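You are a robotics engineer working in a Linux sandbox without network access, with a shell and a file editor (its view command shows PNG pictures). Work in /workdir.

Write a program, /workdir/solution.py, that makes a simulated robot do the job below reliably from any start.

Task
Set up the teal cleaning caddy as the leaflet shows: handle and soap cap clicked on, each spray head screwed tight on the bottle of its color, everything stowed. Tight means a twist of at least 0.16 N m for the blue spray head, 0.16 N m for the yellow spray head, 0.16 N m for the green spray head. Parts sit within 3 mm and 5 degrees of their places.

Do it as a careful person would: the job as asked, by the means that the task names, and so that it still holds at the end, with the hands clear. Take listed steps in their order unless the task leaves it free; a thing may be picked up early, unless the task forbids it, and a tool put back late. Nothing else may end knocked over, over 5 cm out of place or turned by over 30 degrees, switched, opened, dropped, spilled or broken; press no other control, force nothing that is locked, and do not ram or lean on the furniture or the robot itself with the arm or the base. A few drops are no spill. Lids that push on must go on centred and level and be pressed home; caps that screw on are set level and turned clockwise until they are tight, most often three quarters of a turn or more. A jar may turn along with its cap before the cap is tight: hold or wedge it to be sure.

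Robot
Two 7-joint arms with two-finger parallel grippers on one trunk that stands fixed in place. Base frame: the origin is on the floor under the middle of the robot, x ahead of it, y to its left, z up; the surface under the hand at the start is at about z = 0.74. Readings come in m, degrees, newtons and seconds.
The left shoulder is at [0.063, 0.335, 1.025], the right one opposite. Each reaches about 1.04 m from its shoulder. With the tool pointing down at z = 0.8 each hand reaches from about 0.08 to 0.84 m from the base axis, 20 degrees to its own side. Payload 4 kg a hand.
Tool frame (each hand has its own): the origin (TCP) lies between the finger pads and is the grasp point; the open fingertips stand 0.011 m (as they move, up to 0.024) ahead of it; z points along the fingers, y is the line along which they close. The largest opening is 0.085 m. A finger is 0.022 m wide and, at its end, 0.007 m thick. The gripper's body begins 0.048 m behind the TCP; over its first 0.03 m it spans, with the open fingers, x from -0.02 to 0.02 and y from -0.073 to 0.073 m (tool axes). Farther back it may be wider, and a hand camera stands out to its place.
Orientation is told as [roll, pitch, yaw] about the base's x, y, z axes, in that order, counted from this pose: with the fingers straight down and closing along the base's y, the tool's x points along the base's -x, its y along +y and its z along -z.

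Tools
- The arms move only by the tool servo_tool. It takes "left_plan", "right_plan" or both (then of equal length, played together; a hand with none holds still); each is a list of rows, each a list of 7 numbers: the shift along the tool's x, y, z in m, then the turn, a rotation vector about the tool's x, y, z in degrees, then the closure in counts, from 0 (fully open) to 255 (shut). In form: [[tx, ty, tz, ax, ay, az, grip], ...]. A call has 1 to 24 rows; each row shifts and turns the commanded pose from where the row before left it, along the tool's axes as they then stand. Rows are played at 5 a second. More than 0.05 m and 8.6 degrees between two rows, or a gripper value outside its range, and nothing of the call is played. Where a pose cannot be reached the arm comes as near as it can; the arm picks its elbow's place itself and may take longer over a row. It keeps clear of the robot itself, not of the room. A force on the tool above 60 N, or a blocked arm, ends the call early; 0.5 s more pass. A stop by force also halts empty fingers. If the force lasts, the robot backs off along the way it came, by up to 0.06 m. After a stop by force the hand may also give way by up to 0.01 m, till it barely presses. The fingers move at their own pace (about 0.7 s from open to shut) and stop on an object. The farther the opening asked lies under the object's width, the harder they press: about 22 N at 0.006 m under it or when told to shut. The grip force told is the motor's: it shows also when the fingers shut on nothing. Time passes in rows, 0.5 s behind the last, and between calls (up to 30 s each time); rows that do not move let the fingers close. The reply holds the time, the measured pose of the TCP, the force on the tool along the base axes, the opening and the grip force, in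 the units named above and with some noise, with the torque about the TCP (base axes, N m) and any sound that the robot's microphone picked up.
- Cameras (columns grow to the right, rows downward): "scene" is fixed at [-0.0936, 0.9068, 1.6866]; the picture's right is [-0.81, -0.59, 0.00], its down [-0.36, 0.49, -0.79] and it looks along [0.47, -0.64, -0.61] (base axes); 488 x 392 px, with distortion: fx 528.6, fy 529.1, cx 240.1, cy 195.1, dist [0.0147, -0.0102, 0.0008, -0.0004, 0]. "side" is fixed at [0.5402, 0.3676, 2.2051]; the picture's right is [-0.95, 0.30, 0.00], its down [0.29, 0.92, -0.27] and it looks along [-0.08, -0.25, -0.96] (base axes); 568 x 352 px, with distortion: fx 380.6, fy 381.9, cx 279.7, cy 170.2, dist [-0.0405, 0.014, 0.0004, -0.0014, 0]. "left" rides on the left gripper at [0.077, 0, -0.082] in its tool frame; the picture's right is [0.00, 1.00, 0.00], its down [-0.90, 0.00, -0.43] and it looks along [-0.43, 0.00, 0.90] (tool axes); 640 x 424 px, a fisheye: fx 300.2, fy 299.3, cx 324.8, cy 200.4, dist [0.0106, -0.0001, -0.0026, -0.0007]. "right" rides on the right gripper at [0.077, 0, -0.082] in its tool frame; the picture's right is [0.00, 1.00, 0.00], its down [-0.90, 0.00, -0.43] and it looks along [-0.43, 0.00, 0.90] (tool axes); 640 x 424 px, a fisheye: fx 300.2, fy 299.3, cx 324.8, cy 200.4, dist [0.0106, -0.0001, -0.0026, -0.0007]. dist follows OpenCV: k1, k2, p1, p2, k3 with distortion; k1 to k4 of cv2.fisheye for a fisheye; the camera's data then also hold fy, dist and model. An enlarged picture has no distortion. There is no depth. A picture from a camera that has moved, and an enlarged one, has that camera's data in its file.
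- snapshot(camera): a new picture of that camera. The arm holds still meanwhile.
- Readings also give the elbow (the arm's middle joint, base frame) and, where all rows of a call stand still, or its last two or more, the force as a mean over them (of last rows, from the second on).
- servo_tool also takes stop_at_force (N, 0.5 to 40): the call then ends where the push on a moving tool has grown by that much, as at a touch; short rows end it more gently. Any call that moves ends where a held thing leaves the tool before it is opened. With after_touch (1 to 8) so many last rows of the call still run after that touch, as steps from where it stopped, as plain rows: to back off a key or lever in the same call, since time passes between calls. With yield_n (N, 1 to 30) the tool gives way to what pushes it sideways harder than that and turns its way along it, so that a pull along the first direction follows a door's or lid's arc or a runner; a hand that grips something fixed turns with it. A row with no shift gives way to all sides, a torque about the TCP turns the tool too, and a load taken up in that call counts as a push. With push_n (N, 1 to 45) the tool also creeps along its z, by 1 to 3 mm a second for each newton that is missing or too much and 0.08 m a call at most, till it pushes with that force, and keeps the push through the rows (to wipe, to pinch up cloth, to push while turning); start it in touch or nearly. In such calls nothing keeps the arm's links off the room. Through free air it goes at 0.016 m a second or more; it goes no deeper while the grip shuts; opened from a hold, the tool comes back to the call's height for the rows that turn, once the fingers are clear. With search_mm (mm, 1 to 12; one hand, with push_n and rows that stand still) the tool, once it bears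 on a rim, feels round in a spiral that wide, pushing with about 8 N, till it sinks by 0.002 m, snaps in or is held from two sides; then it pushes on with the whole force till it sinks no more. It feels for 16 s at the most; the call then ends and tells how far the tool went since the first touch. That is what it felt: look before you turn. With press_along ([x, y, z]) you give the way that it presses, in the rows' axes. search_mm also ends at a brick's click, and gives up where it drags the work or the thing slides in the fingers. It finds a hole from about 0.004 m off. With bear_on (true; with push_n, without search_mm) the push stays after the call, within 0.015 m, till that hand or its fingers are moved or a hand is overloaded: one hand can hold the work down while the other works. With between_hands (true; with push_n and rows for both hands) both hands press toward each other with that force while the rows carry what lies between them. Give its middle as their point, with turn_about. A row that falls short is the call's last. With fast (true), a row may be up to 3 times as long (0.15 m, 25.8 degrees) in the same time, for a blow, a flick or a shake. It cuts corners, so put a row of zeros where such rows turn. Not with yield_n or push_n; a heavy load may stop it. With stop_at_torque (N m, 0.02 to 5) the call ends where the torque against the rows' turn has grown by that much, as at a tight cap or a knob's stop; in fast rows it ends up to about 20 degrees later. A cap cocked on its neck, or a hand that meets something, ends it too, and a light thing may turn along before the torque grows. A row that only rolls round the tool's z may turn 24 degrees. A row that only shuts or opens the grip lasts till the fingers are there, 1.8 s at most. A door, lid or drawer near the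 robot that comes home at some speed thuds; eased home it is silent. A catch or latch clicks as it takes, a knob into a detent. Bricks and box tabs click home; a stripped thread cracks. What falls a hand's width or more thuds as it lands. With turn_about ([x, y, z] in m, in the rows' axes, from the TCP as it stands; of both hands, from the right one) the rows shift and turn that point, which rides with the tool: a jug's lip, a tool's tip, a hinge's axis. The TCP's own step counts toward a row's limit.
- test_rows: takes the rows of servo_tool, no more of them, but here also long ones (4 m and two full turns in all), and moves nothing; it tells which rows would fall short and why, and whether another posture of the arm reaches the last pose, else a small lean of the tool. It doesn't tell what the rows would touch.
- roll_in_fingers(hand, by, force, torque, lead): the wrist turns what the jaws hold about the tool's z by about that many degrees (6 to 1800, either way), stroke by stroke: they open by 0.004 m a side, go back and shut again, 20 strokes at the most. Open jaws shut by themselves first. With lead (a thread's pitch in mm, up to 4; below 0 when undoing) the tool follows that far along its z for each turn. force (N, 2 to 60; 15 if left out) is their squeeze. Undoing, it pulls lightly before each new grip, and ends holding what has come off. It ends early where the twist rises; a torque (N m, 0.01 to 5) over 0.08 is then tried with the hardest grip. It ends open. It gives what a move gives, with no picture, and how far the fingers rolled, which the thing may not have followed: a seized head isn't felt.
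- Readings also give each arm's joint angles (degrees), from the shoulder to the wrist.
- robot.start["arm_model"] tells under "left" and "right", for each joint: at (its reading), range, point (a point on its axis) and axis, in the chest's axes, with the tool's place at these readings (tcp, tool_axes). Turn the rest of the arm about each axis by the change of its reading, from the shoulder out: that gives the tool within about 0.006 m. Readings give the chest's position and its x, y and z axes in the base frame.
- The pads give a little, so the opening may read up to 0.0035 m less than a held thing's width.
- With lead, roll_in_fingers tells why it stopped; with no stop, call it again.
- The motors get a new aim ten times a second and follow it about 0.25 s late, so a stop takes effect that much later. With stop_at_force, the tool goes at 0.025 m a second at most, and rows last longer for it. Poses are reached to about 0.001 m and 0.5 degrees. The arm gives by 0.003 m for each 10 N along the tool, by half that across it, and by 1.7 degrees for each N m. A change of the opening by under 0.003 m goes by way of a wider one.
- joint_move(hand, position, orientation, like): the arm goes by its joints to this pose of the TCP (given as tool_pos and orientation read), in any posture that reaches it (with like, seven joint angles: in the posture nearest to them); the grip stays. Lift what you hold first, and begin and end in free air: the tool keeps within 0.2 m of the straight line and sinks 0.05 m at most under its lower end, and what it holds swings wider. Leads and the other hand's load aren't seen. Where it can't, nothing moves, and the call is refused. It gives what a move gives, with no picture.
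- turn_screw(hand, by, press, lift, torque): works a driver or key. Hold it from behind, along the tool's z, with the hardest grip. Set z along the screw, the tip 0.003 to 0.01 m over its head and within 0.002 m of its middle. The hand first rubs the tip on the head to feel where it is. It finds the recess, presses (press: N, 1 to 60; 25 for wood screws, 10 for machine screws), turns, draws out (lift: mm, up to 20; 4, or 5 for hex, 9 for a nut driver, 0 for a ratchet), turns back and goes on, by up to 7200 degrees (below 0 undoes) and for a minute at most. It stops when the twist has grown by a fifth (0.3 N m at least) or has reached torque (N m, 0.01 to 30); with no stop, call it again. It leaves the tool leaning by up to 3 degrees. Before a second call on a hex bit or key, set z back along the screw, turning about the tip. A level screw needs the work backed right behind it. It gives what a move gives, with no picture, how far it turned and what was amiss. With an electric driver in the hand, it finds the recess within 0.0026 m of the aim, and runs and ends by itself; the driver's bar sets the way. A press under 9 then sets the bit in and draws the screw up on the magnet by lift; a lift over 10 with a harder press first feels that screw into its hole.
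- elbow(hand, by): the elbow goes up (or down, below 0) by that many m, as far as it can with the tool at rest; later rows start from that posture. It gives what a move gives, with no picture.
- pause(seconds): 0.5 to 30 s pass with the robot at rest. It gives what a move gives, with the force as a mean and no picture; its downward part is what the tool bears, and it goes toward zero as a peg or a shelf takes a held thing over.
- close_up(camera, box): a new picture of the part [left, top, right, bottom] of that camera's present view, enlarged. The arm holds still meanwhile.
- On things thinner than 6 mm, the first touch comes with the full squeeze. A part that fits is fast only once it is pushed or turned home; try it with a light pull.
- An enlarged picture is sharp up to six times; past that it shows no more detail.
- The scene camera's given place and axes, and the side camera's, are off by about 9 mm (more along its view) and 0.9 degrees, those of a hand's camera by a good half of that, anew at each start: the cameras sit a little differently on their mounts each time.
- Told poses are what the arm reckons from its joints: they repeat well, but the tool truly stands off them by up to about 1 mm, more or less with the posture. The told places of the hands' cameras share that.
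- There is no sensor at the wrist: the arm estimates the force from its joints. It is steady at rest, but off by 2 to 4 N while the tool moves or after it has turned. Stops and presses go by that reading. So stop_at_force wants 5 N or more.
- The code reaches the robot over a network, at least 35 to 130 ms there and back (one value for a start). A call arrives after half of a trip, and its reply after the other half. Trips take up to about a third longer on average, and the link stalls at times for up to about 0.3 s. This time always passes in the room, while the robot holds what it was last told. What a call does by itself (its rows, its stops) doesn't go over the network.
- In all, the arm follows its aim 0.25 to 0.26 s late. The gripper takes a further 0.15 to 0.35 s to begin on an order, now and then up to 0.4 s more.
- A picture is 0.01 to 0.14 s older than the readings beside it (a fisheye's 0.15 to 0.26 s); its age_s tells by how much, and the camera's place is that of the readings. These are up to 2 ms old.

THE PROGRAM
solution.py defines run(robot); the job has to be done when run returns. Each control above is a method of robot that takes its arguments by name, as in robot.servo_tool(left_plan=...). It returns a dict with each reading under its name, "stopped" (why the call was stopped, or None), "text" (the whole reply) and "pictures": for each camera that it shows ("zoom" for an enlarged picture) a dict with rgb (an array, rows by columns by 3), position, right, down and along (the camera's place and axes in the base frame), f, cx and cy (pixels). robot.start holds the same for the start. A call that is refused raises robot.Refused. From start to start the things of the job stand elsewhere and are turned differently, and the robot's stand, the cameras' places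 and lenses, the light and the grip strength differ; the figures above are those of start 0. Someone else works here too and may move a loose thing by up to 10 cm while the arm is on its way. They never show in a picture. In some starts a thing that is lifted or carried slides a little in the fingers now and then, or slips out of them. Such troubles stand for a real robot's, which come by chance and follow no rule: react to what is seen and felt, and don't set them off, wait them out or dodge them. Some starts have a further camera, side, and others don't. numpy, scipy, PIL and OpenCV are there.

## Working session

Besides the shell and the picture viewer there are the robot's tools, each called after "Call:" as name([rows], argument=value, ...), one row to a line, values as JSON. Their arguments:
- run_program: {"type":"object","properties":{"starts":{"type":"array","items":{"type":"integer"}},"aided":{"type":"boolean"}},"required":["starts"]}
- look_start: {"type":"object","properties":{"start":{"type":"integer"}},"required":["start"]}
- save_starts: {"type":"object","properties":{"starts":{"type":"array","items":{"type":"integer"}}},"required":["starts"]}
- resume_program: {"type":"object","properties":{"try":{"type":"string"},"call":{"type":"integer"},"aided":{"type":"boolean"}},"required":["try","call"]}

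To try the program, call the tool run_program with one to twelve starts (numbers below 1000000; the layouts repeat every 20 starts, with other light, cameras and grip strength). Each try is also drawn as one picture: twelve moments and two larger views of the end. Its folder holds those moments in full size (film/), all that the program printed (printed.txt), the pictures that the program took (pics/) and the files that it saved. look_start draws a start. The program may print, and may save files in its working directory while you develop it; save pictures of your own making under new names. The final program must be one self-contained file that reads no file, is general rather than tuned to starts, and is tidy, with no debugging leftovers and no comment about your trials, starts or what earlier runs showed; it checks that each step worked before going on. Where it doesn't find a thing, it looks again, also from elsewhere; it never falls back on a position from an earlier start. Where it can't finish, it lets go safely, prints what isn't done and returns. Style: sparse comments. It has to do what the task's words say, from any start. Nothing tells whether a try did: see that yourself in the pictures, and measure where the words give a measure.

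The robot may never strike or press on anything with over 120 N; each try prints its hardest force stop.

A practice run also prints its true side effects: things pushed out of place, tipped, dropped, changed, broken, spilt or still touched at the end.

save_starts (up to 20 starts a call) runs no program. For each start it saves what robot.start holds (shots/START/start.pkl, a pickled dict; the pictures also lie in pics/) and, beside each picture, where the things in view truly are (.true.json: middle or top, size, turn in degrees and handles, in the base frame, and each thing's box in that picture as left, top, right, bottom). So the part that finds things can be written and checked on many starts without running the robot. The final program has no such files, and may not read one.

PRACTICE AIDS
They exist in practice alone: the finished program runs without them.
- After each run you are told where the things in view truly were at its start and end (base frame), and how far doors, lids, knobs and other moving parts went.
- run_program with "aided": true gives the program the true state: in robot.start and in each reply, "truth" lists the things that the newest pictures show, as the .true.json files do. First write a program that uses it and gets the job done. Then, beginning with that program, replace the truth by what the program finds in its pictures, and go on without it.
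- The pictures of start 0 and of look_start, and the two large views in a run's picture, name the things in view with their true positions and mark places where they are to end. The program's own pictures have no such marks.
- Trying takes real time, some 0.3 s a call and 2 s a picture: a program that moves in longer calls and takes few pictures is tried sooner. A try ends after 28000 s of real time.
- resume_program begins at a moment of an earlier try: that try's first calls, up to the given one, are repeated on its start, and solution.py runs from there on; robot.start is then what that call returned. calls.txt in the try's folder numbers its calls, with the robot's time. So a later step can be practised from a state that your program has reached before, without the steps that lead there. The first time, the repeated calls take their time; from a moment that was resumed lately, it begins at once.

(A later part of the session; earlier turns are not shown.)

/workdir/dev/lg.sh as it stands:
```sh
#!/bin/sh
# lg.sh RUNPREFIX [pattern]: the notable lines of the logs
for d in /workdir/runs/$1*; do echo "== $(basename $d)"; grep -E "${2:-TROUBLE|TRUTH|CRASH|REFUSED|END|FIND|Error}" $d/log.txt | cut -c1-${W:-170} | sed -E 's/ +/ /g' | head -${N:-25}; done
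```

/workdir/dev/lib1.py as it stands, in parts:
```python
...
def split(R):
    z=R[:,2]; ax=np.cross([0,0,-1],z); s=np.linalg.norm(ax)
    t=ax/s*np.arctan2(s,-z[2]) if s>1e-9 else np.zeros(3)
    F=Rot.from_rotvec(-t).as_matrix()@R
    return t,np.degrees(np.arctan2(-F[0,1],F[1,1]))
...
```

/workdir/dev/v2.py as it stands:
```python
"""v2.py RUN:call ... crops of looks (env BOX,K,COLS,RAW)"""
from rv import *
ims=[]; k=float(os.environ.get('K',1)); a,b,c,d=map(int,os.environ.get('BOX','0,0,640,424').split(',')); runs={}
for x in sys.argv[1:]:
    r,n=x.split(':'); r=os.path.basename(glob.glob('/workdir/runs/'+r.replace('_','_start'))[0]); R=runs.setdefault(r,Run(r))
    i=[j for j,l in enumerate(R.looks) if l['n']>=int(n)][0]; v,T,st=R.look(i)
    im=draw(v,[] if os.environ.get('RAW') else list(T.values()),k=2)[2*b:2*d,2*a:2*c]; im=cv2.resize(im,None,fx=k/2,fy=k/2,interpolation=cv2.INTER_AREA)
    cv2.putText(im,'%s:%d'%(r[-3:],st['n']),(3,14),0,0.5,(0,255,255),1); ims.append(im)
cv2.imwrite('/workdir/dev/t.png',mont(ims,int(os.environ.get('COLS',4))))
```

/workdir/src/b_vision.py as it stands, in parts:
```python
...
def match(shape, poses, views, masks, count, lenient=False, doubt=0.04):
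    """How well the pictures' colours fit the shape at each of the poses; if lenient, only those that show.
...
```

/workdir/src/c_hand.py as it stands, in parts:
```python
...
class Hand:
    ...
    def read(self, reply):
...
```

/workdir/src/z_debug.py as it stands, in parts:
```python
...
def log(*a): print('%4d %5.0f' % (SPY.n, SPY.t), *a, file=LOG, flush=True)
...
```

```bash
cd /workdir; N=22 W=150 sh dev/lg.sh 027 "TROUBLE|TRUTH|REFUSED|END|FIND|SET_ASIDE|heard: [^s]"; for d in runs/027*; do echo $d; grep -A40 CRASH $d/log.txt | tail -9 | cut -c1-170; done
```

```text
== 027_start60
 47 104 TROUBLE the handle didn't go in
 51 113 TRUTH cleaning caddy moved [-12. -3. 0.] yaw 0 tilt 0
 55 120 TROUBLE the caddy isn't where it was
 56 122 FIND caddy
 216 408 TRUTH blue spray head moved [-15. 18. -6.] yaw 105 tilt 0
 283 546 TRUTH yellow spray head moved [-15. 16. -6.] yaw 105 tilt 0
 330 615 TROUBLE the green head isn't where it was
 331 617 FIND green head
 342 644 END cpu 102
== 027_start68
 25 76 TROUBLE the handle has slid
 167 332 TRUTH blue spray head moved [ 0. 5. -6.] yaw 15 tilt 0
 251 490 TRUTH blue spray bottle moved [-1. 4. 0.] yaw 0 tilt 0
 251 490 TRUTH yellow spray bottle moved [-2. 7. 0.] yaw -150 tilt 0
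 251 490 TRUTH green spray bottle moved [0. 4. 0.] yaw 1 tilt 0
 251 490 TRUTH blue spray head moved [-1. 4. 0.] yaw 0 tilt 0
 251 490 TRUTH yellow spray head moved [ 5. 7. -5.] yaw -25 tilt 0
 287 592 TRUTH blue spray bottle moved [ 0. -4. 0.] yaw 0 tilt 0
 287 592 TRUTH yellow spray bottle moved [-1. -4. 0.] yaw 46 tilt 0
 287 592 TRUTH green spray bottle moved [-1. -4. 0.] yaw -1 tilt 0
 287 592 TRUTH blue spray head moved [ 1. -4. 0.] yaw -1 tilt 0
 287 592 TRUTH yellow spray head moved [ 10. -17. -1.] yaw -79 tilt 0
 308 632 TROUBLE the caddy isn't where it was
 309 633 FIND caddy
 332 703 TROUBLE the caddy isn't where it was
 333 705 FIND caddy
 360 780 TROUBLE the caddy isn't where it was
 361 781 FIND caddy
 412 938 TROUBLE the caddy isn't where it was
 413 940 FIND caddy
 467 1099 TROUBLE the caddy isn't where it was
 468 1100 FIND caddy
== 027_start73
 156 312 TRUTH blue spray head moved [-10. 21. -6.] yaw 105 tilt 0
 214 433 TRUTH yellow spray head moved [-9. 20. -6.] yaw 105 tilt 0
 274 577 TRUTH green spray bottle moved [-4. -2. 0.] yaw 76 tilt 0
 274 577 TRUTH green spray head moved [-7. 14. -6.] yaw 76 tilt 0
 315 636 TROUBLE the eraser has slid
 330 664 TROUBLE the eraser has slid
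 343 690 TROUBLE the eraser has slid
 359 719 TROUBLE the eraser has slid
 378 752 TROUBLE the eraser has slid
 398 785 TROUBLE the eraser has slid
 413 813 TROUBLE the eraser has slid
 414 815 SET_ASIDE right
 420 826 FIND eraser
 428 844 END cpu 110
== 027_start76
 81 164 TROUBLE the yellow bottle has slid
 185 377 TRUTH blue spray head moved [ -5. -10. -6.] yaw -44 tilt 0
 235 483 TRUTH yellow spray head moved [ -8. -10. -6.] yaw -45 tilt 0
 287 591 TRUTH green spray head moved [-6. -5. -6.] yaw -30 tilt 0
 308 632 TROUBLE the right hand fell short by 0.004 m and 0 degrees
 319 652 SET_ASIDE right
 324 664 FIND dryer box
 331 680 END cpu 91
runs/027_start60
    ~~~~~~~~~^^
  File "solution.py", line 1852, in work
    self.recover(step[0], trouble)
    ~~~~~~~~~~~~^^^^^^^^^^^^^^^^^^
  File "solution.py", line 1927, in g
    r = f(*a, **k)
  File "solution.py", line 1829, in recover
    self.find(trouble.thing)
    ~~~~~~~~~^^^^^^^^^^^^^^^
runs/027_start68
       ~~~~~~~~~~^^^^^^^^^^^^^^^^^^^^^^^^^^^^^^^^^^^^^^
  File "solution.py", line 1927, in g
    r = f(*a, **k)
  File "solution.py", line 1377, in seek
    for pose in (thing.pose, self.things[place.host].pose @ place.seat)[thing.tilt > 1:]:
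                ~~~~~~~~~~~~~~~~~~~~~~~~~~~~~~~~~~~~~~~~~~~~~~~~~~~~~~~^^^^^^^^^^^^^^^^^
TypeError: slice indices must be integers or None or have an __index__ method

 617  1493 END cpu 246
runs/027_start73
       ~~~~~~~~~~^^^^^^^^^^^^^^^^^^^^^^^^^^^^^^^^^^^^^^
  File "solution.py", line 1927, in g
    r = f(*a, **k)
  File "solution.py", line 1377, in seek
    for pose in (thing.pose, self.things[place.host].pose @ place.seat)[thing.tilt > 1:]:
                ~~~~~~~~~~~~~~~~~~~~~~~~~~~~~~~~~~~~~~~~~~~~~~~~~~~~~~~^^^^^^^^^^^^^^^^^
TypeError: slice indices must be integers or None or have an __index__ method

 428   844 END cpu 110
runs/027_start76
       ~~~~~~~~~~^^^^^^^^^^^^^^^^^^^^^^^^^^^^^^^^^^^^^^
  File "solution.py", line 1927, in g
    r = f(*a, **k)
  File "solution.py", line 1377, in seek
    for pose in (thing.pose, self.things[place.host].pose @ place.seat)[thing.tilt > 1:]:
                ~~~~~~~~~~~~~~~~~~~~~~~~~~~~~~~~~~~~~~~~~~~~~~~~~~~~~~~^^^^^^^^^^^^^^^^^
TypeError: slice indices must be integers or None or have an __index__ method

 331   680 END cpu 91
```

```bash
cd /workdir; sed -n '/FIT handle/,/FIT blue bottle/p' runs/027_start60/log.txt | sed -E 's/ +/ /g' | cut -c1-150 | head -70; echo ....; awk '$1>=296 && $1<=335' runs/027_start60/log.txt | sed -E 's/ +/ /g' | cut -c1-150
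```

```text
 14 29 FIT handle
 14 29 plan_move handle 0.056 0.044 -> (0.2822 right pitch 0 w 14 open 44 roll 10) 
 15 63 travel right [ 575.4 -443.6 955.8] -> None [-12. 34. 2. 77. -1. 70. 11.]
 16 63 measure handle 0.3 -> (0.5855 195) by [ 2.1 -2.2 -0. ] 0.1 err [ 0.5 -1.7 0.2] yaw -0.2 tilt 0.0/1
 18 66 feel right [ 577.5 -445.7 909.2] 10 -> False lag [-0.3 0. -0.8] w 44.0/0 F [ 1.5 -0.4 1.2]
 20 68 measure handle 0.3 -> (0.538 197) by [ 0. 0.2 -0.1] -0.0 err [ 0.6 -1.5 0.2] yaw -0.3 tilt 0.0/1
 21 69 jaws right 0 -> None lag [-0.2 0.2 -0.5] w 14.0/34 F [0. 0.1 1. ]
 24 76 travel right [499.2 24.7 987.8] -> None [ 36. 38. -5. 64. 3. 79. -36.]
 25 76 measure caddy 0.42 -> (0.6498 229) by [-0.2 -0.6 -0.1] -0.0 err [-0.7 -0.9 -0.4] yaw -0.4 tilt 0.0/0
 25 76 check_load right -> None err [ 1.8 -1.7 -0.4] yaw 0.5 tilt 0.1/1
 27 79 feel right [499. 24.1 968.6] -> False lag [-0.4 0.2 -0.4] w 14.0/35 F [-0.3 1.4 0.9]
 29 80 measure caddy 0.42 -> (0.6653 216) by [-0.1 0.5 -0.2] -0.0 err [-0.8 -0.4 -0.6] yaw -0.4 tilt 0.0/0
 29 80 check_load right -> None err [ 0.8 -0.6 0.1] yaw 0.5 tilt 0.1/1
 31 83 stopped: stopped in row 5 (right hand): touch
 31 83 feel right [498.9 24.6 903.5] -> True lag [0. 0. 0.] w 14.0/35 F [ 0. 0.4 -1.4]
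 34 87 stopped: stopped in row 5 (right hand): touch
 34 87 feel right [498.8 26.4 903.5] -> True lag [0. 0. 0.] w 14.0/35 F [ 0.2 -0.6 -2.5]
 37 91 stopped: stopped in row 6 (right hand): touch
 37 91 feel right [499.1 22.8 903.5] -> True lag [0. 0. 0.] w 14.0/34 F [ 2.8 2.2 -2.8]
 39 94 stopped: stopped in row 4 (right hand): touch
 39 94 feel right [500.4 25.7 903.5] -> True lag [0. 0. 0.] w 14.0/34 F [-0.2 1.3 -1.8]
 41 97 stopped: stopped in row 4 (right hand): touch
 41 97 feel right [497.5 23.6 903.5] -> True lag [0. 0. 0.] w 14.0/35 F [-1.5 0.2 -0.8]
 45 102 stopped: stopped in row 3 (right hand): touch
 45 102 feel right [497.3 25.4 903.5] -> True lag [0. 0. 0.] w 14.0/35 F [ 0.9 -0.6 -4.2]
 47 104 stopped: stopped in row 3 (right hand): touch
 47 104 feel right [500.6 23.9 903.5] -> True lag [0. 0. 0.] w 14.0/35 F [-0.1 0.8 -0.9]
 47 104 TROUBLE the handle didn't go in
 47 104 RECOVER 
 48 106 FIT handle
 49 108 travel right [ 479.7 -50. 1123. ] -> None [ 32. 27. -4. 57. 2. 96. -35.]
 50 113 travel left [ 479.5 158.1 1152. ] -> None [ -6. 17. 5. 89. -52. 89. -70.]
 51 113 TRUTH cleaning caddy moved [-12. -3. 0.] yaw 0 tilt 0
 52 113 PARK left
 53 117 travel left [ 420. 520. 1150.] -> None [-21. 13. 10. 73. -2. 94. 2.]
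 53 117 check_load right -> None err [ 6.5 -0. -1.4] yaw 0.1 tilt 0.3/5
 53 117 inspect right -> 0.6661 handle base [-14.2 0.3 0.8] turn [-0.1 -5.1 0.1] err [-0.5 -0.2 -2.6] yaw -0.0 tilt 4.9/5
 54 120 travel right [498.6 24.6 988.9] -> None [ 38. 34. -4. 70. 6. 72. -37.]
 55 120 measure caddy 0.42 -> (0.186 263) by [0. 0. 0.] 0.0 err [11.2 2.6 -0.6] yaw -0.4 tilt 0.0/0
 55 120 TROUBLE the caddy isn't where it was
 55 120 RECOVER 
 56 122 FIND caddy
 56 122 PARK right
 59 130 travel right [ 420. -520. 1150.] -> None [-14. 13. 20. 73. -4. 95. 4.]
 61 136 travel left [ 499.2 -52.9 1063.5] -> None [ 35. 44. -24. 40. 19. 101. 41.]
 63 140 travel left [ 574.1 44.7 1063.5] -> None [ 26. 44. -6. 37. 1. 101. -44.]
 66 146 travel left [ 499.2 102.2 1063.5] -> None [ 31. 24. 9. 73. -8. 82. -111.]
 67 146 measure blue head -> (0.6636 97) by [-0. -0.1 -0. ] 0.3 err [-0.6 -1.1 0.2] yaw 0.4 tilt 0.0/0
 67 146 measure yellow head -> (0.6608 50) by [-0. -0.7 0. ] -2.7 err [ 0.6 -1.2 0.3] yaw -2.0 tilt 0.0/0
 67 146 measure green head -> (0 0) by [0. 0. 0.] 0.0 err [-0.2 -1.4 0.2] yaw 0.7 tilt 0.0/0
 67 146 measure blue bottle -> (0.6907 375) by [0.3 0.4 0.1] -0.0 err [ 0.4 -0. 0.1] yaw 0.0 tilt 0.0/0
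 67 146 measure yellow bottle -> (0.7346 400) by [0.3 0.5 0.1] 0.0 err [0.1 0.3 0.1] yaw 0.0 tilt 0.0/0
 67 146 measure green bottle -> (0.7451 354) by [ 0.1 0.1 -0. ] 0.0 err [-0.1 -0. 0.2] yaw 0.0 tilt 0.0/0
 67 146 measure dryer box -> (0.8146 219) by [ 0.7 0.3 -0.2] 0.3 err [ 0.4 -0.2 -0.1] yaw 0.5 tilt 0.0/0
 67 146 measure soap -> (0.5998 114) by [ 0.3 -0.3 -0.1] 0.0 err [-0.6 -0.1 -0.1] yaw 0.0 tilt 0.0/0
 67 146 measure bag roll -> (0.6313 203) by [ 0.1 0. -0.1] 0.0 err [0.2 0.3 0.4] yaw 0.0 tilt 0.0/0
 67 146 measure eraser -> (0.6905 113) by [ 1.6 -1.1 -0.1] 1.1 err [-0.1 -0.8 0.2] yaw 0.9 tilt 0.0/0
 67 146 measure brush -> (0.7035 70) by [ 0.3 -0.8 -0. ] -0.0 err [-0.2 -0.9 -0. ] yaw 0.0 tilt 0.0/0
 67 146 measure soap cap -> (0.6388 43) by [ 1.3 0.2 -0. ] -0.0 err [ 0.4 0.4 -0.2] yaw 0.0 tilt 0.0/0
 67 146 search caddy [ 0. 0. 740.] -> (caddy 0.7336) 
 67 146 note caddy [487.9 22.4 739.8] -> None seated False fast False
 67 146 seek caddy -> True err [-0.1 0.4 -0.2] yaw -0.3 tilt 0.0/0
 67 146 FIT handle
 67 146 PARK left
 68 154 travel left [ 420. 520. 1150.] -> None [-16. 13. 17. 73. -4. 95. 4.]
 69 158 travel right [ 479.4 -50. 1124.5] -> None [ 32. 24. -6. 62. 5. 90. -37.]
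 70 162 travel left [ 480.2 158.8 1152.5] -> None [ -2. 17. 12. 89. -54. 91. -69.]
 72 162 PARK left
 73 166 travel left [ 420. 520. 1150.] -> None [-17. 13. 16. 73. -4. 95. 4.]
 73 166 check_load right -> None err [ 0.2 -0.2 -2. ] yaw -0.2 tilt 0.3/0
....
 297 574 travel left [ 554.2 77.6 1046.3] -> None [ 44. 19. 16. 89. 4. 50. -22.]
 298 574 measure caddy 0.42 -> (0.837 139) by [2.3 0.1 0. ] -0.0 err [ 0.4 0.2 -0.2] yaw -0.3 tilt 0.0/0
 298 574 measure green bottle -> (0 0) by [0. 0. 0.] -0.0 err [ 1.3 -0.8 -0.2] yaw 0.0 tilt 0.0/0
 298 574 check_load left -> None err [-3.5 0.6 -1. ] yaw 0.6 tilt 0.3/0
 301 581 feel left [562.5 76.7 941.3] -> False lag [-0.6 0.1 -0.5] w 19.5/35 F [-0.5 -0.5 1. ]
 304 584 measure caddy 0.42 -> (0.8191 139) by [-0.3 0. -0. ] 0.1 err [ 0. 0.2 -0.2] yaw -0.3 tilt 0.0/0
 304 584 measure green bottle -> (0.3177 12) by [0. 0. 0.] -0.0 err [ 0.8 -0.7 -0.2] yaw 0.0 tilt 0.0/0
 304 584 check_load left -> None err [-3.3 0.8 -0.6] yaw 0.6 tilt 0.1/0
 306 586 stopped: stopped in row 4 (left hand): touch
 306 586 feel left [562. 76.8 922.3] -> True lag [0. 0. 0.] w 19.5/35 F [ 0. -0.5 1.2]
 310 592 stopped: stopped in row 4 (left hand): touch
 310 592 feel left [561.9 78.6 922.3] -> True lag [0. 0. 0.] w 19.5/35 F [0.3 1.3 1.6]
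 312 594 stopped: stopped in row 4 (left hand): touch
 312 594 feel left [562.2 75. 922.3] -> True lag [0. 0. 0.] w 19.5/36 F [-1.4 -1.3 1.1]
 314 597 stopped: stopped in row 4 (left hand): touch
 314 597 feel left [563.5 77.8 922.3] -> True lag [0. 0. 0.] w 19.5/35 F [0.3 0.1 1.6]
 318 602 stopped: stopped in row 4 (left hand): touch
 318 602 feel left [560.6 75.7 922.3] -> True lag [0. 0. 0.] w 19.5/35 F [-1.2 0.8 2.2]
 321 606 stopped: stopped in row 4 (left hand): touch
 321 606 feel left [560.4 77.5 922.3] -> True lag [0. 0. 0.] w 19.5/35 F [-1.3 0.1 -0.2]
 325 611 stopped: stopped in row 4 (left hand): touch
 325 611 feel left [563.7 76. 922.3] -> True lag [0. 0. 0.] w 19.5/34 F [ 0.6 0.7 -0.9]
 326 611 RELEASE left green bottle [ 0. 0. 127.]
 327 613 jaws left 0.0265 -> None lag [-1.1 -0.5 0.2] w 26.7/0 F [ 0.3 -0.8 -0.5]
 330 615 measure caddy -> (0.6895 167) by [-0.1 0.2 -0. ] -0.0 err [-0. 0.4 -0.3] yaw -0.3 tilt 0.0/0
 330 615 measure green head -> (0.174 155) by [0. 0. 0.] 0.0 err [ 4.6 -0.6 -1.7] yaw 3.7 tilt 0.0/17
 330 615 TROUBLE the green head isn't where it was
 330 615 RECOVER 
 331 617 FIND green head
 332 622 travel left [ 557.5 -0.5 1063.5] -> None [ 33. 45. -8. 37. 10. 100. 68.]
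 335 629 travel left [ 616.3 141.5 1063.5] -> None [ 24. 42. 21. 43. -18. 98. -70.]
```

```bash
cd /workdir; awk '$1>=283 && $1<=297' runs/027_start60/log.txt | sed -E 's/ +/ /g' | cut -c1-150 | tail -12;  awk '$1>=73 && $1<=95' runs/027_start60/log.txt | sed -E 's/ +/ /g' | cut -c1-150; cd dev; COLS=3 K=0.8 python3 v2.py 027_60:29 027_60:288 027_60:292 027_60:294 027_60:298 027_60:304
```

```text
 283 546 measure green bottle 0.45 -> (0.6292 176) by [ 0.8 -0.8 -0. ] -0.0 err [-1.1 -0.8 -0.2] yaw 0.0 tilt 0.0/0
 283 546 measure yellow head -> (0.7315 151) by [ 0.8 -0. 0.1] 0.0 err [-0. -1.2 0.3] yaw -0.3 tilt 0.0/0
 283 546 FIT green head
 283 546 plan_move green head 0.109 0.112 -> (2.484 left pitch 24 w 19 open 49 roll 78) 
 283 546 PARK right
 284 552 travel right [ 420. -520. 1150.] -> None [-2. 14. 36. 74. -8. 95. 8.]
 287 559 travel left [765.5 336.6 967.7] -> None [ 19. 56. 33. 40. -5. 78. -64.]
 288 559 measure green head 0.3 -> (0.5693 152) by [ 0.1 0.5 -0. ] 0.0 err [-0.1 -0.9 0.2] yaw 0.7 tilt 0.0/0
 290 563 feel left [765.6 337.1 913.2] 10 -> False lag [ 0.3 -0.6 0.4] w 49.5/0 F [0.4 2.4 1.2]
 292 564 measure green head 0.3 -> (0.538 174) by [ 0.2 -0.9 -0.1] -0.6 err [ 0.2 -1.8 0.2] yaw 0.1 tilt 0.0/0
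 293 566 jaws left 0 -> None lag [ 0.4 -0.4 0.9] w 19.5/35 F [0. 1.4 1.7]
 297 574 travel left [ 554.2 77.6 1046.3] -> None [ 44. 19. 16. 89. 4. 50. -22.]
 73 166 travel left [ 420. 520. 1150.] -> None [-17. 13. 16. 73. -4. 95. 4.]
 73 166 check_load right -> None err [ 0.2 -0.2 -2. ] yaw -0.2 tilt 0.3/0
 73 166 inspect right -> 0.6859 handle base [-0.2 0.2 -0.3] turn [-0.1 -0.2 0. ] err [ 0.2 -0.3 -1.7] yaw -0.2 tilt 0.3/0
 75 171 travel right [487.1 22.3 989. ] -> None [ 37. 33. -7. 72. 7. 70. -39.]
 76 171 measure caddy 0.42 -> (0.6925 261) by [-0.6 -0.4 -0.2] -0.1 err [-0.7 0. -0.4] yaw -0.4 tilt 0.0/0
 76 171 check_load right -> None err [-0. -0.1 -1.8] yaw -0.2 tilt 0.1/0
 78 174 feel right [486.6 21.9 969.8] -> False lag [ 0.2 0.6 -0. ] w 14.0/35 F [ 2.4 -0.3 -2.1]
 80 175 measure caddy 0.42 -> (0.6897 261) by [-0.2 -0.2 -0.2] -0.0 err [-0.8 -0.1 -0.6] yaw -0.4 tilt 0.0/0
 80 175 check_load right -> None err [-0.2 -1.1 -1.5] yaw -0.2 tilt 0.1/0
 82 178 stopped: stopped in row 5 (right hand): touch
 82 178 feel right [486.4 21.7 904.6] -> True lag [0. 0. 0.] w 14.0/35 F [-0.7 0.4 -0.7]
 85 182 stopped: stopped in row 3 (right hand): touch
 85 182 feel right [486.2 23.5 904.6] -> True lag [0. 0. 0.] w 14.0/35 F [-1. -0.5 0.5]
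 87 186 feel right [486.6 20. 904.6] -> False lag [0.1 0.7 3.2] w 14.0/35 F [ 1.8 -1.3 5.8]
 88 187 press right [486.6 20. 907.8] 10 -> None lag [1.4 1.7 6. ] w 14.0/34 F [3.7 0.9 8.7]
 89 188 heard: snap
 89 188 press right [486.6 20. 907.3] 20 -> None lag [ 2.8 2.5 11.7] w 14.0/34 F [ 4.5 1.7 15.7]
 90 189 RELEASE right caddy [ 0. -0. 4.]
 91 190 jaws right 0.021 -> None lag [-1.3 0.1 0.1] w 21.3/0 F [1.3 0. 0.8]
 94 193 measure caddy -> (0.6861 267) by [-1.7 -1.4 -0.2] 0.2 err [-0.5 -0.5 -0.8] yaw -0.2 tilt 0.0/0
 94 193 measure handle -> (0.1615 8) by [0. 0. 0.] 0.0 err [-0.5 -0.5 -1.3] yaw -0.2 tilt 0.0/0
 94 193 FIT blue bottle
 94 193 plan_move blue bottle 0.036 0.02 -> (0.1 left pitch 0 w 27 open 57 roll -1) 
 94 193 PARK right
 95 199 travel right [ 420. -520. 1150.] -> None [-15. 13. 18. 74. -4. 94. 4.]
```

View /workdir/dev/t.png

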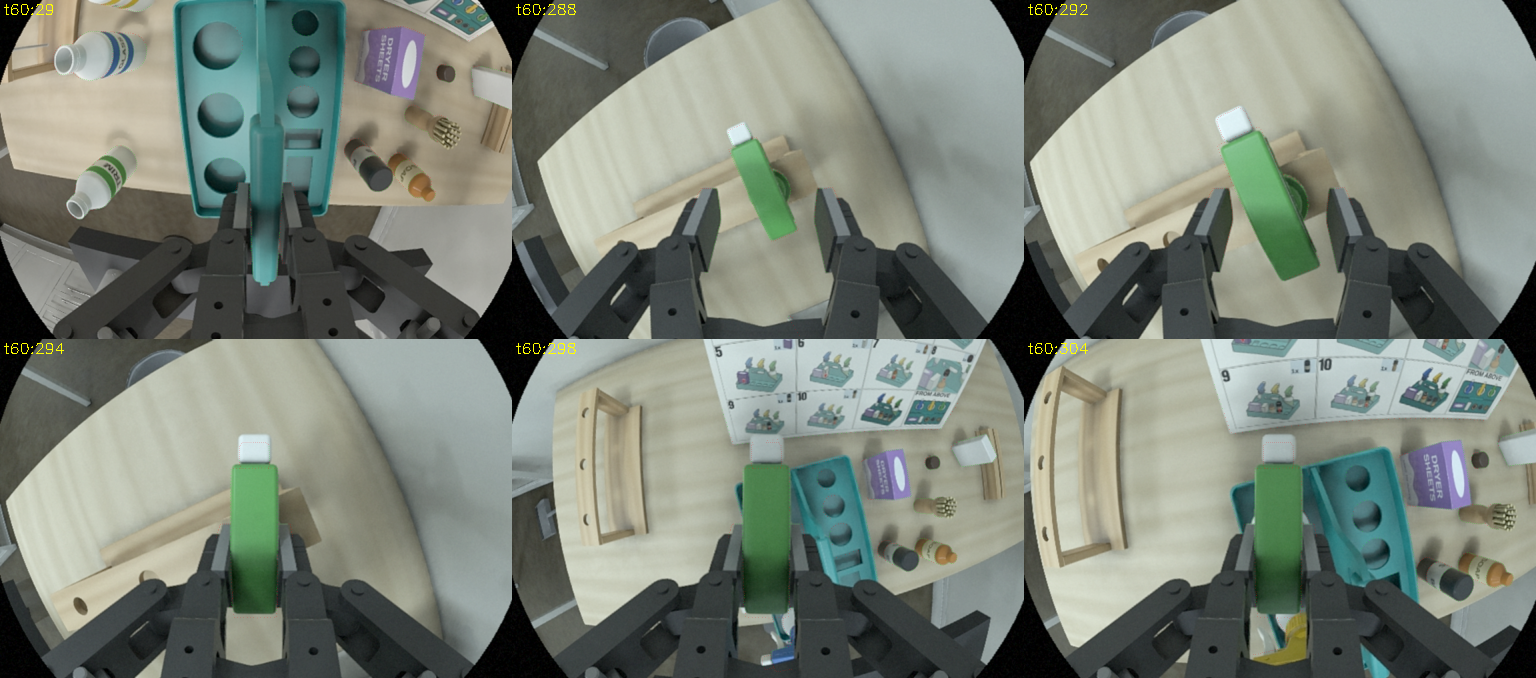

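```bash
cd /workdir; cat > dev/pk.py <<'E'
"""pk.py PREFIX: for each put, the load's error relative to the host and how many touches it took"""
import sys,glob,re,numpy as np
for d in sorted(f for p in sys.argv[1:] for f in glob.glob(f'/workdir/runs/{p}*')):
    out=[]
    for part in re.split(r'\n(?= *\d+ +\d+ (?:FIT|TIGHTEN|CLICK|CHECK))',open(d+'/log.txt').read()):
        m=re.match(r' *\d+ +\d+ FIT (.*)',part)
        if not m: continue
        L=re.findall(r'check_load .*?err \[(.*?)\]',part); C=re.findall(r'measure caddy 0.42.*?err \[(.*?)\]',part)
        if not(L and C): continue
        e=np.array(L[-1].split(),float)-np.array(C[-1].split(),float); n=len(re.findall(r' feel ',part.split('check_load')[-1]))
        out.append('%s %.1f/%.0f%s%s'%(m[1][0]+m[1].split()[-1][:2],np.hypot(*e[:2]),e[2],' x%d'%n if n!=1 else '','!' if 'TROUBLE' in part else ''))
    print(d[-6:],' | '.join(out))
E
python3 dev/pk.py 025 026 027; awk '$1>=236 && $1<=312' runs/027_start68/log.txt | grep -v "check_load" | sed -E 's/ +/ /g' | cut -c1-140
```

```text
tart61 hha 1.2/-0 | bbo 0.4/2 | ybo 0.5/1 | gbo 0.6/2 | bhe 0.6/1 | yhe 1.8/5! | yhe 43.8/65 x0! | yhe 0.4/0 | ghe 4.8/2! | ghe 0.4/-0 | dbo 0.5/-0 | eer 0.3/1 | sso 0.1/2 | sca 0.2/-0 | bro 0.3/1 | bbr 0.5/1
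tart63 hha 0.9/-2 | bbo 0.4/2 | ybo 0.4/2 | gbo 0.2/2 | bhe 1.4/1 | yhe 0.4/1 | ghe 2.3/4! | ghe 0.6/1 | dbo 0.8/-0 | eer 0.8/2 | sso 0.9/2 | sca 1.3/1 | bro 0.7/0 | bbr 0.4/1
tart64 hha 0.7/-1 | bbo 0.5/2 | ybo 0.2/2 | gbo 0.3/1
tart65 hha 1.3/-1 | bbo 0.2/2 | ybo 0.6/3 | gbo 0.1/2 | bhe 0.8/0 | yhe 0.6/1! | yhe 0.8/1 | ghe 0.6/1 | dbo 0.3/-3 | eer 0.1/0 | sso 0.1/1 | sca 0.2/1 | bro 0.4/1 | bbr 0.7/1
tart66 
tart67 hha 1.2/1! | hha 0.9/-3 | bbo 0.6/1 | ybo 0.3/2 | gbo 0.4/1 | bhe 0.7/1
tart69 
tart72 hha 0.4/-0 | bbo 0.7/1 | ybo 0.3/1 | gbo 0.4/1 | bhe 0.5/1
tart60 hha 1.6/1 x7! | hha 5.4/-1 x0! | hha 1.2/-1 x3 | bbo 1.1/0 | ybo 0.9/0 | gbo 0.3/1 | bhe 1.6/0 | yhe 0.9/0 x2 | ghe 3.4/-0 x7!
tart68 hha 1.2/-1 | bbo 0.5/-0 | ybo 0.7/1 | gbo 0.8/0 | bhe 0.4/1 | yhe 0.1/1
tart73 hha 1.7/0 | bbo 0.2/0 | ybo 0.4/0 | gbo 0.7/0 | bhe 0.9/1 | yhe 1.2/1 | ghe 1.3/0 | dbo 1.1/0 | eer 1.0/0! | eer 1.1/1! | eer 1.7/1! | eer 0.9/1! | eer 0.9/0! | eer 1.3/0! | eer 1.3/1 x2!
tart76 hha 1.0/-0 | bbo 1.3/1 | ybo 0.6/3 | gbo 0.4/2 | bhe 2.8/6 | yhe 0.2/2 | ghe 0.5/1
 236 458 stroke left [719.9 40.2 870.8] 80.65 110.5 0 -> False z 869.2 lag [-0.8 1.4 -1.6] w 19.6/43 F [-0.3 0.1 -2.8]
 237 461 stroke left [719.9 40.2 866.8] 110.4 80.52 40 -> False z 866.8 lag [ 1.6 -2. 33.2] w 19.6/43 F [-2.6 -1.7 37.2]
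 238 463 stroke left [719.9 40.2 870.8] 80.45 110.5 0 -> False z 869.7 lag [-1.1 1.7 -1.1] w 19.6/43 F [-0.5 -0.5 -1.4]
 239 466 stroke left [719.9 40.2 866.8] 110.3 80.52 40 -> False z 866.2 lag [ 1.5 -1.7 32.7] w 19.6/43 F [-3.7 -1. 37.1]
 240 469 stroke left [719.9 40.2 870.2] 80.55 110.5 0 -> False z 869.8 lag [-0.5 1.6 -0.4] w 19.6/43 F [-0.5 0. -1.1]
 241 471 stroke left [719.9 40.2 866.2] 110.1 80.52 40 -> False z 865.9 lag [ 1.5 -1.9 32.9] w 19.6/42 F [-2.4 -1.7 37.4]
 242 474 stroke left [719.9 40.2 869.9] 80.25 110.5 0 -> False z 868.2 lag [-1. 1.6 -1.7] w 19.6/43 F [-0.2 -1.4 -0.5]
 243 476 stroke left [719.9 40.2 865.9] 110.2 80.52 40 -> False z 865.4 lag [ 2. -1.6 32.8] w 19.6/43 F [-1.7 -2.3 36.8]
 244 479 stroke left [719.9 40.2 869.4] 80.45 110.5 0 -> False z 867.6 lag [-1. 1.3 -1.8] w 19.6/42 F [ 1.8 -1.3 -2.1]
 245 482 stroke left [719.9 40.2 865.4] 110.3 80.52 40 -> False z 865.5 lag [ 1.5 -1.9 33.4] w 19.6/43 F [-3.3 -1. 37.4]
 246 484 stroke left [719.9 40.2 865.5] 80.49 80.52 0 -> False z 865.8 lag [-1.1 1. 0.3] w 19.6/43 F [-2. -0.8 2.4]
 246 484 RELEASE left yellow bottle [ 0. 0. 122.2]
 247 485 jaws left 0.0266 -> None lag [-1.1 1.3 -1.4] w 26.4/0 F [-1.5 -0.1 0.9]
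 251 490 TRUTH blue spray bottle moved [-1. 4. 0.] yaw 0 tilt 0
 251 490 TRUTH yellow spray bottle moved [-2. 7. 0.] yaw -150 tilt 0
 251 490 TRUTH green spray bottle moved [0. 4. 0.] yaw 1 tilt 0
 251 490 TRUTH blue spray head moved [-1. 4. 0.] yaw 0 tilt 0
 251 490 TRUTH yellow spray head moved [ 5. 7. -5.] yaw -25 tilt 0
 251 490 measure caddy -> (0.6615 107) by [-1.7 2.5 0. ] 0.6 err [-0.8 -1. -0.5] yaw 0.4 tilt 0.0/0
 251 490 measure green bottle 0.45 -> (0.6893 82) by [ 0.5 -0.1 -0. ] 0.0 err [-0.1 -2.5 -0.5] yaw 0.0 tilt 0.0/0
 251 490 measure yellow head -> (0.7088 146) by [-0.2 0.7 0. ] -0.0 err [-1. -2.2 0.2] yaw 0.8 tilt 0.0/0
 251 490 TIGHTEN yellow head
 251 490 plan_turning yellow head yellow bottle -> (3.067 (right pitch 24 w 19 open 35 roll 64 ~)) 
 251 490 PARK left
 253 497 travel left [ 420. 520. 1150.] -> None [-72. 28. -77. 71. 28. 100. -25.]
 256 509 travel right [717.4 40.7 973.6] -> None [ 17. 62. -22. 23. -0. 82. 56.]
 257 509 measure yellow head 0.3 -> (0.7298 141) by [0. 3.3 0. ] -0.8 err [-0.7 1.1 0.2] yaw 0.0 tilt 0.0/0
 259 513 feel right [717.4 43.9 911.7] 10 -> False lag [ 0.5 0.5 -0.9] w 35.2/0 F [1. 0.9 0.9]
 261 514 measure yellow head 0.3 -> (0.6087 174) by [-0.1 -1.5 0. ] 0.1 err [-0.8 -0.5 0.2] yaw 0.2 tilt 0.0/0
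 264 519 jaws right 0 -> None lag [ 0.3 -0.1 0.1] w 19.6/43 F [0.8 0.7 0.3]
 265 520 stroke right [718.2 43.3 865.7] 79.82 90.48 0 -> False z 866.3 lag [-0.7 0.4 0.6] w 19.6/43 F [ 0.9 -0.5 0.9]
 266 525 stroke right [718.2 43.3 866.3] 90.32 -29.52 40 -> False z 864.2 lag [ 4.3 4.5 31.7] w 19.6/42 F [ 0.3 0.6 26.3]
 267 529 stroke right [718.2 43.3 868.2] -29 90.48 0 -> False z 868.8 lag [-0. -0.6 0.7] w 19.6/43 F [-0.2 -1. 0.5]
 268 533 stroke right [718.2 43.3 864.2] 90.38 -29.52 40 -> False z 864.2 lag [ 4.6 3.3 34. ] w 19.6/43 F [ 2.6 0.9 29.4]
 269 537 stroke right [718.2 43.3 868.2] -29.16 90.48 0 -> False z 869.4 lag [-0.4 -1. 1.3] w 19.6/43 F [0.1 1. 1. ]
 270 542 stroke right [718.2 43.3 864.2] 90.44 -29.52 40 -> False z 863.9 lag [ 4.7 2.6 33.7] w 19.6/43 F [ 2.2 1.4 28.1]
 271 546 stroke right [718.2 43.3 867.9] -29.3 90.48 0 -> False z 869.3 lag [-0.1 -1.1 1.5] w 19.6/43 F [ 0.2 -0.7 1.9]
 272 550 stroke right [718.2 43.3 863.9] 90.64 -29.52 40 -> False z 863.9 lag [ 5.2 2.8 34. ] w 19.6/43 F [ 1.7 0.2 27.7]
 273 554 stroke right [718.2 43.3 867.9] -29.3 90.48 0 -> False z 869.7 lag [-0.2 -1.9 1.9] w 19.6/43 F [-0.4 0. 1.1]
 274 559 stroke right [718.2 43.3 863.9] 90.3 -29.52 40 -> False z 864.1 lag [ 4.6 2.5 34.2] w 19.6/43 F [ 1.7 1.1 28.9]
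 275 563 stroke right [718.2 43.3 868.1] -29.1 90.48 0 -> False z 870.4 lag [ 0.2 -1.9 2.4] w 19.6/43 F [ 0. -0.4 1.1]
 276 567 stroke right [718.2 43.3 864.1] 90.52 -29.52 40 -> False z 864.2 lag [ 4.6 2.9 34.1] w 19.6/43 F [ 1.1 0.5 25.8]
 277 572 stroke right [718.2 43.3 868.2] -29.04 90.48 0 -> False z 871.0 lag [-0.2 -1.3 2.9] w 19.6/43 F [ 0.2 -0.2 0.6]
 278 576 stroke right [718.2 43.3 864.2] 90.3 -23.96 40 -> False z 864.1 lag [ 4.9 2.1 33.9] w 19.6/43 F [ 1.4 0.9 27.3]
 279 579 stroke right [718.2 43.3 868.1] -23.44 45 0 -> False z 872.1 lag [-0.1 -2.1 4.1] w 19.6/43 F [ 0.1 1.2 -2.2]
 280 581 stroke right [718.2 43.3 864.1] 45.2 45.2 40 -> False z 864.4 lag [ 5.2 0.9 35.1] w 19.6/43 F [-1.6 -1.1 28.1]
 281 583 stopped: stopped in row 4 (right hand): the torque grew by the amount asked
 281 583 stroke right [718.2 43.3 864.4] 45.04 0 40 -> True z 865.1 lag [0. 0. 0.] w 19.6/43 F [ 0.5 -0.6 0.3]
 282 585 stroke right [718.2 43.3 865.1] 39.08 0 40 -> False z 864.2 lag [ 6.2 4.3 33.8] w 19.6/43 F [-0.3 -0.8 30.2]
 283 588 stroke right [718.2 43.3 864.2] 0.6215 0 0 -> False z 864.8 lag [0.6 0.4 0.6] w 19.6/43 F [0.6 0.2 0.3]
 283 588 RELEASE right yellow bottle [ 0. 0. 121.3]
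 284 589 jaws right 0.0266 -> None lag [ 0.7 0.2 -0.6] w 26.4/0 F [ 1. -0.4 -1.7]
 287 592 TRUTH blue spray bottle moved [ 0. -4. 0.] yaw 0 tilt 0
 287 592 TRUTH yellow spray bottle moved [-1. -4. 0.] yaw 46 tilt 0
 287 592 TRUTH green spray bottle moved [-1. -4. 0.] yaw -1 tilt 0
 287 592 TRUTH blue spray head moved [ 1. -4. 0.] yaw -1 tilt 0
 287 592 TRUTH yellow spray head moved [ 10. -17. -1.] yaw -79 tilt 0
 287 592 measure caddy -> (0.5992 148) by [ 0.9 -0.9 0. ] -0.8 err [ 1.1 1.1 -0.5] yaw -0.4 tilt 0.0/0
 287 592 measure green bottle 0.45 -> (0.4333 161) by [0. 0. 0.] 0.0 err [ 0.6 -0.1 -0.5] yaw 0.0 tilt 0.0/0
 287 592 measure yellow head -> (0.6481 163) by [-3. 1.9 0. ] 1.2 err [-1.9 1.8 0.3] yaw -0.2 tilt 0.0/0
 287 592 FIT green head
 287 592 plan_move green head 0.109 0.112 -> (5.38 left pitch 48 w 19 open 49 roll -87) 
 287 592 PARK right
 289 600 travel right [ 420. -520. 1150.] -> None [ 9. 16. 53. 74. -13. 96. 14.]
 294 612 travel left [830.8 292.7 961.9] -> None [18. 62. -4. 37. 53. 74. 91.]
 295 612 measure green head 0.3 -> (0.5469 188) by [ 0.7 0.3 -0. ] -2.1 err [1.1 0.2 0.3] yaw -1.6 tilt 0.0/0
 297 616 feel left [831.3 293.2 910.1] 10 -> False lag [-0. 1.3 -0.5] w 49.6/0 F [0.5 1. 1.5]
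 301 620 measure green head 0.3 -> (0.3731 189) by [-0.2 -0.3 -0.1] -3.1 err [ 1.6 -0.1 0.3] yaw -3.7 tilt 0.0/0
 302 622 jaws left 0 -> None lag [0. 0.1 0.2] w 19.6/43 F [0.6 0.1 0.2]
 307 632 travel left [ 706.1 -45.1 1042.1] -> None [ 41. 46. -11. 58. 58. 63. 97.]
 308 632 measure caddy 0.42 -> (0.1963 15) by [0. 0. 0.] 0.0 err [ 1.1 1.1 -0.5] yaw -0.4 tilt 0.0/0
 308 632 TROUBLE the caddy isn't where it was
 308 632 RECOVER 
 309 633 FIND caddy
 309 633 PARK left
 312 642 travel left [ 420. 520. 1150.] -> None [-15. 13. 17. 73. -4. 95. 4.]
```

```bash
cd /workdir; awk '$1>=468 && $1<=617' runs/027_start68/log.txt | grep -E "TROUBLE|stopped|heard|SET_ASIDE|LOWER|FIT|TRUTH|seek|LOOK_ALL" | sed -E 's/ +/ /g' | cut -c1-150 | head -30; echo; grep -E "FIT (blue head|eraser)|check_load|inspect|jaws right 0 " runs/027_start73/log.txt | sed -n '/FIT eraser/,$p' | sed -E 's/ +/ /g' | cut -c1-140 | head -12;  sed -n '/FIT blue head/,/TIGHTEN/p' runs/027_start76/log.txt | sed -E 's/ +/ /g' | cut -c1-140
```

```text
 479 1133 seek caddy -> True err [-1.1 2.6 -0.1] yaw 1.0 tilt 0.0/0
 479 1133 FIT green head
 495 1188 TROUBLE the caddy isn't where it was
 510 1226 seek caddy -> True err [ 0.7 1.5 -0.2] yaw -0.4 tilt 0.0/0
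 510 1226 FIT green head
 523 1265 TROUBLE the caddy isn't where it was
 538 1302 seek caddy -> False err [ 0.7 1.5 -0.2] yaw -0.4 tilt 0.0/0
 538 1302 LOOK_ALL_OVER 
 557 1354 seek caddy -> True err [ 0.6 1.2 -0.6] yaw -0.4 tilt 0.0/0
 557 1354 SET_ASIDE left
 557 1354 TROUBLE no room to set the green head down
 557 1354 LOWER left
 562 1386 heard: thud
 563 1387 FIT dryer box
 589 1429 FIT eraser
 602 1451 SET_ASIDE right
 604 1462 LOWER right
 605 1465 stopped: stopped in row 8 (right hand): touch

 297 610 FIT eraser
 306 625 jaws right 0 -> None lag [-0. -0.3 0.1] w 24.0/26 F [-0.3 -1.4 -0.3]
 311 632 check_load right -> None err [ 0.1 -0.4 -0.1] yaw -0.2 tilt 0.3/1
 316 638 FIT eraser
 323 652 check_load right -> None err [ 0.4 -0.4 -0.8] yaw 0.2 tilt 0.4/0
 323 652 inspect right -> 0.4172 eraser base [-0.2 0.1 -1. ] turn [-0. -0.7 0. ] err [ 0.7 -0.4 0.1] yaw 0.2 tilt 0.5/0
 326 660 check_load right -> None err [ 0. -0.4 0.5] yaw 0.1 tilt 0.3/0
 331 666 FIT eraser
 336 678 check_load right -> None err [0.7 0.2 0.6] yaw -0.0 tilt 0.3/1
 336 678 inspect right -> 0.408 eraser base [-0. 0. 0.1] turn [-0. 0.1 -0. ] err [0.6 0.2 0.6] yaw -0.0 tilt 0.3/1
 338 684 check_load right -> None err [0.5 0.6 0.2] yaw -0.3 tilt 0.1/1
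 344 692 FIT eraser
 122 230 FIT blue head
 122 230 plan_move blue head 0.109 0.112 -> (0.5246 left pitch 8 w 19 open 49 roll 88) 
 124 238 travel left [529.9 418.7 969.6] -> None [ 12. 27. 27. 88. -5. 65. -74.]
 125 238 measure blue head 0.3 -> (0.6791 156) by [ 0.3 -0.3 0.1] 0.5 err [-0.6 -1.5 0.4] yaw 0.0 tilt 0.0/0
 127 242 feel left [530.2 418.4 913.1] 10 -> False lag [ 0.8 -0.7 -0.3] w 49.2/0 F [-1.5 -0.5 -0.4]
 130 245 measure blue head 0.3 -> (0.5506 183) by [0. 0.1 0. ] 0.5 err [-0.6 -1.4 0.4] yaw 0.5 tilt 0.0/0
 131 247 jaws left 0 -> None lag [ 0. 0.4 -0.2] w 19.5/27 F [ 0.5 -2.4 -0.7]
 135 255 travel left [ 667.7 103.7 1044.2] -> None [20. 44. -1. 42. 1. 86. -1.]
 136 255 measure caddy 0.42 -> (0.579 209) by [ 0.4 -1.1 -0. ] -0.1 err [-1.1 -0.6 -0.9] yaw 0.1 tilt 0.0/0
 136 255 measure blue bottle -> (0.3223 27) by [0. 0. 0.] -0.0 err [-0.5 0. -0.8] yaw 0.0 tilt 0.0/0
 136 255 check_load left -> None err [ 1.2 -1.1 4.7] yaw -0.0 tilt 0.2/3
 138 262 feel left [673.7 100.3 939.2] -> False lag [-0.4 -0.3 -0.9] w 19.5/28 F [-0.1 -0.8 1. ]
 140 263 measure caddy 0.42 -> (0.6618 189) by [-0.3 0.5 -0. ] -0.0 err [-1.4 -0.1 -1. ] yaw 0.0 tilt 0.0/0
 140 263 measure blue bottle -> (0.3518 50) by [0. 0. 0.] 0.0 err [-0.8 0.5 -0.8] yaw 0.0 tilt 0.0/0
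 140 263 check_load left -> None err [ 1.2 -1. 5.2] yaw -0.0 tilt 0.2/3
 143 268 stopped: stopped in row 5 (left hand): touch
 143 268 feel left [673.4 100.8 920.1] -> True lag [0. 0. 0.] w 19.5/28 F [-0.4 1.1 0.6]
 144 268 RELEASE left blue bottle [ 0. 0. 127.]
 145 270 jaws left 0.0265 -> None lag [0. 0.2 0.2] w 26.7/0 F [-0.6 0.8 -0.8]
 147 272 measure caddy -> (0.6843 175) by [-2.3 0.9 -0.1] 0.3 err [-1.7 0.8 -1. ] yaw 0.3 tilt 0.0/0
 147 272 measure yellow bottle 0.45 -> (0.4351 120) by [0. 0. 0.] 0.0 err [-1.4 1.4 -0.9] yaw 0.0 tilt 0.0/0
 147 272 measure green bottle 0.45 -> (0.598 71) by [-1.2 -1.6 -0. ] -0.0 err [-3.2 -1. -0.9] yaw 0.0 tilt 0.0/0
 147 272 measure blue head -> (0.6077 149) by [-1.9 0.4 0.1] -0.2 err [-1.8 0.9 -0.3] yaw 0.1 tilt 0.0/0
 147 272 TIGHTEN blue head
```

```bash
cd /workdir/dev; RAW=1 BOX=220,60,420,400 COLS=7 K=1.1 python3 v2.py 027_76:132 027_76:136 027_76:140 027_73:307 027_73:311 027_73:315 027_73:330
```

```text
(no output)
```

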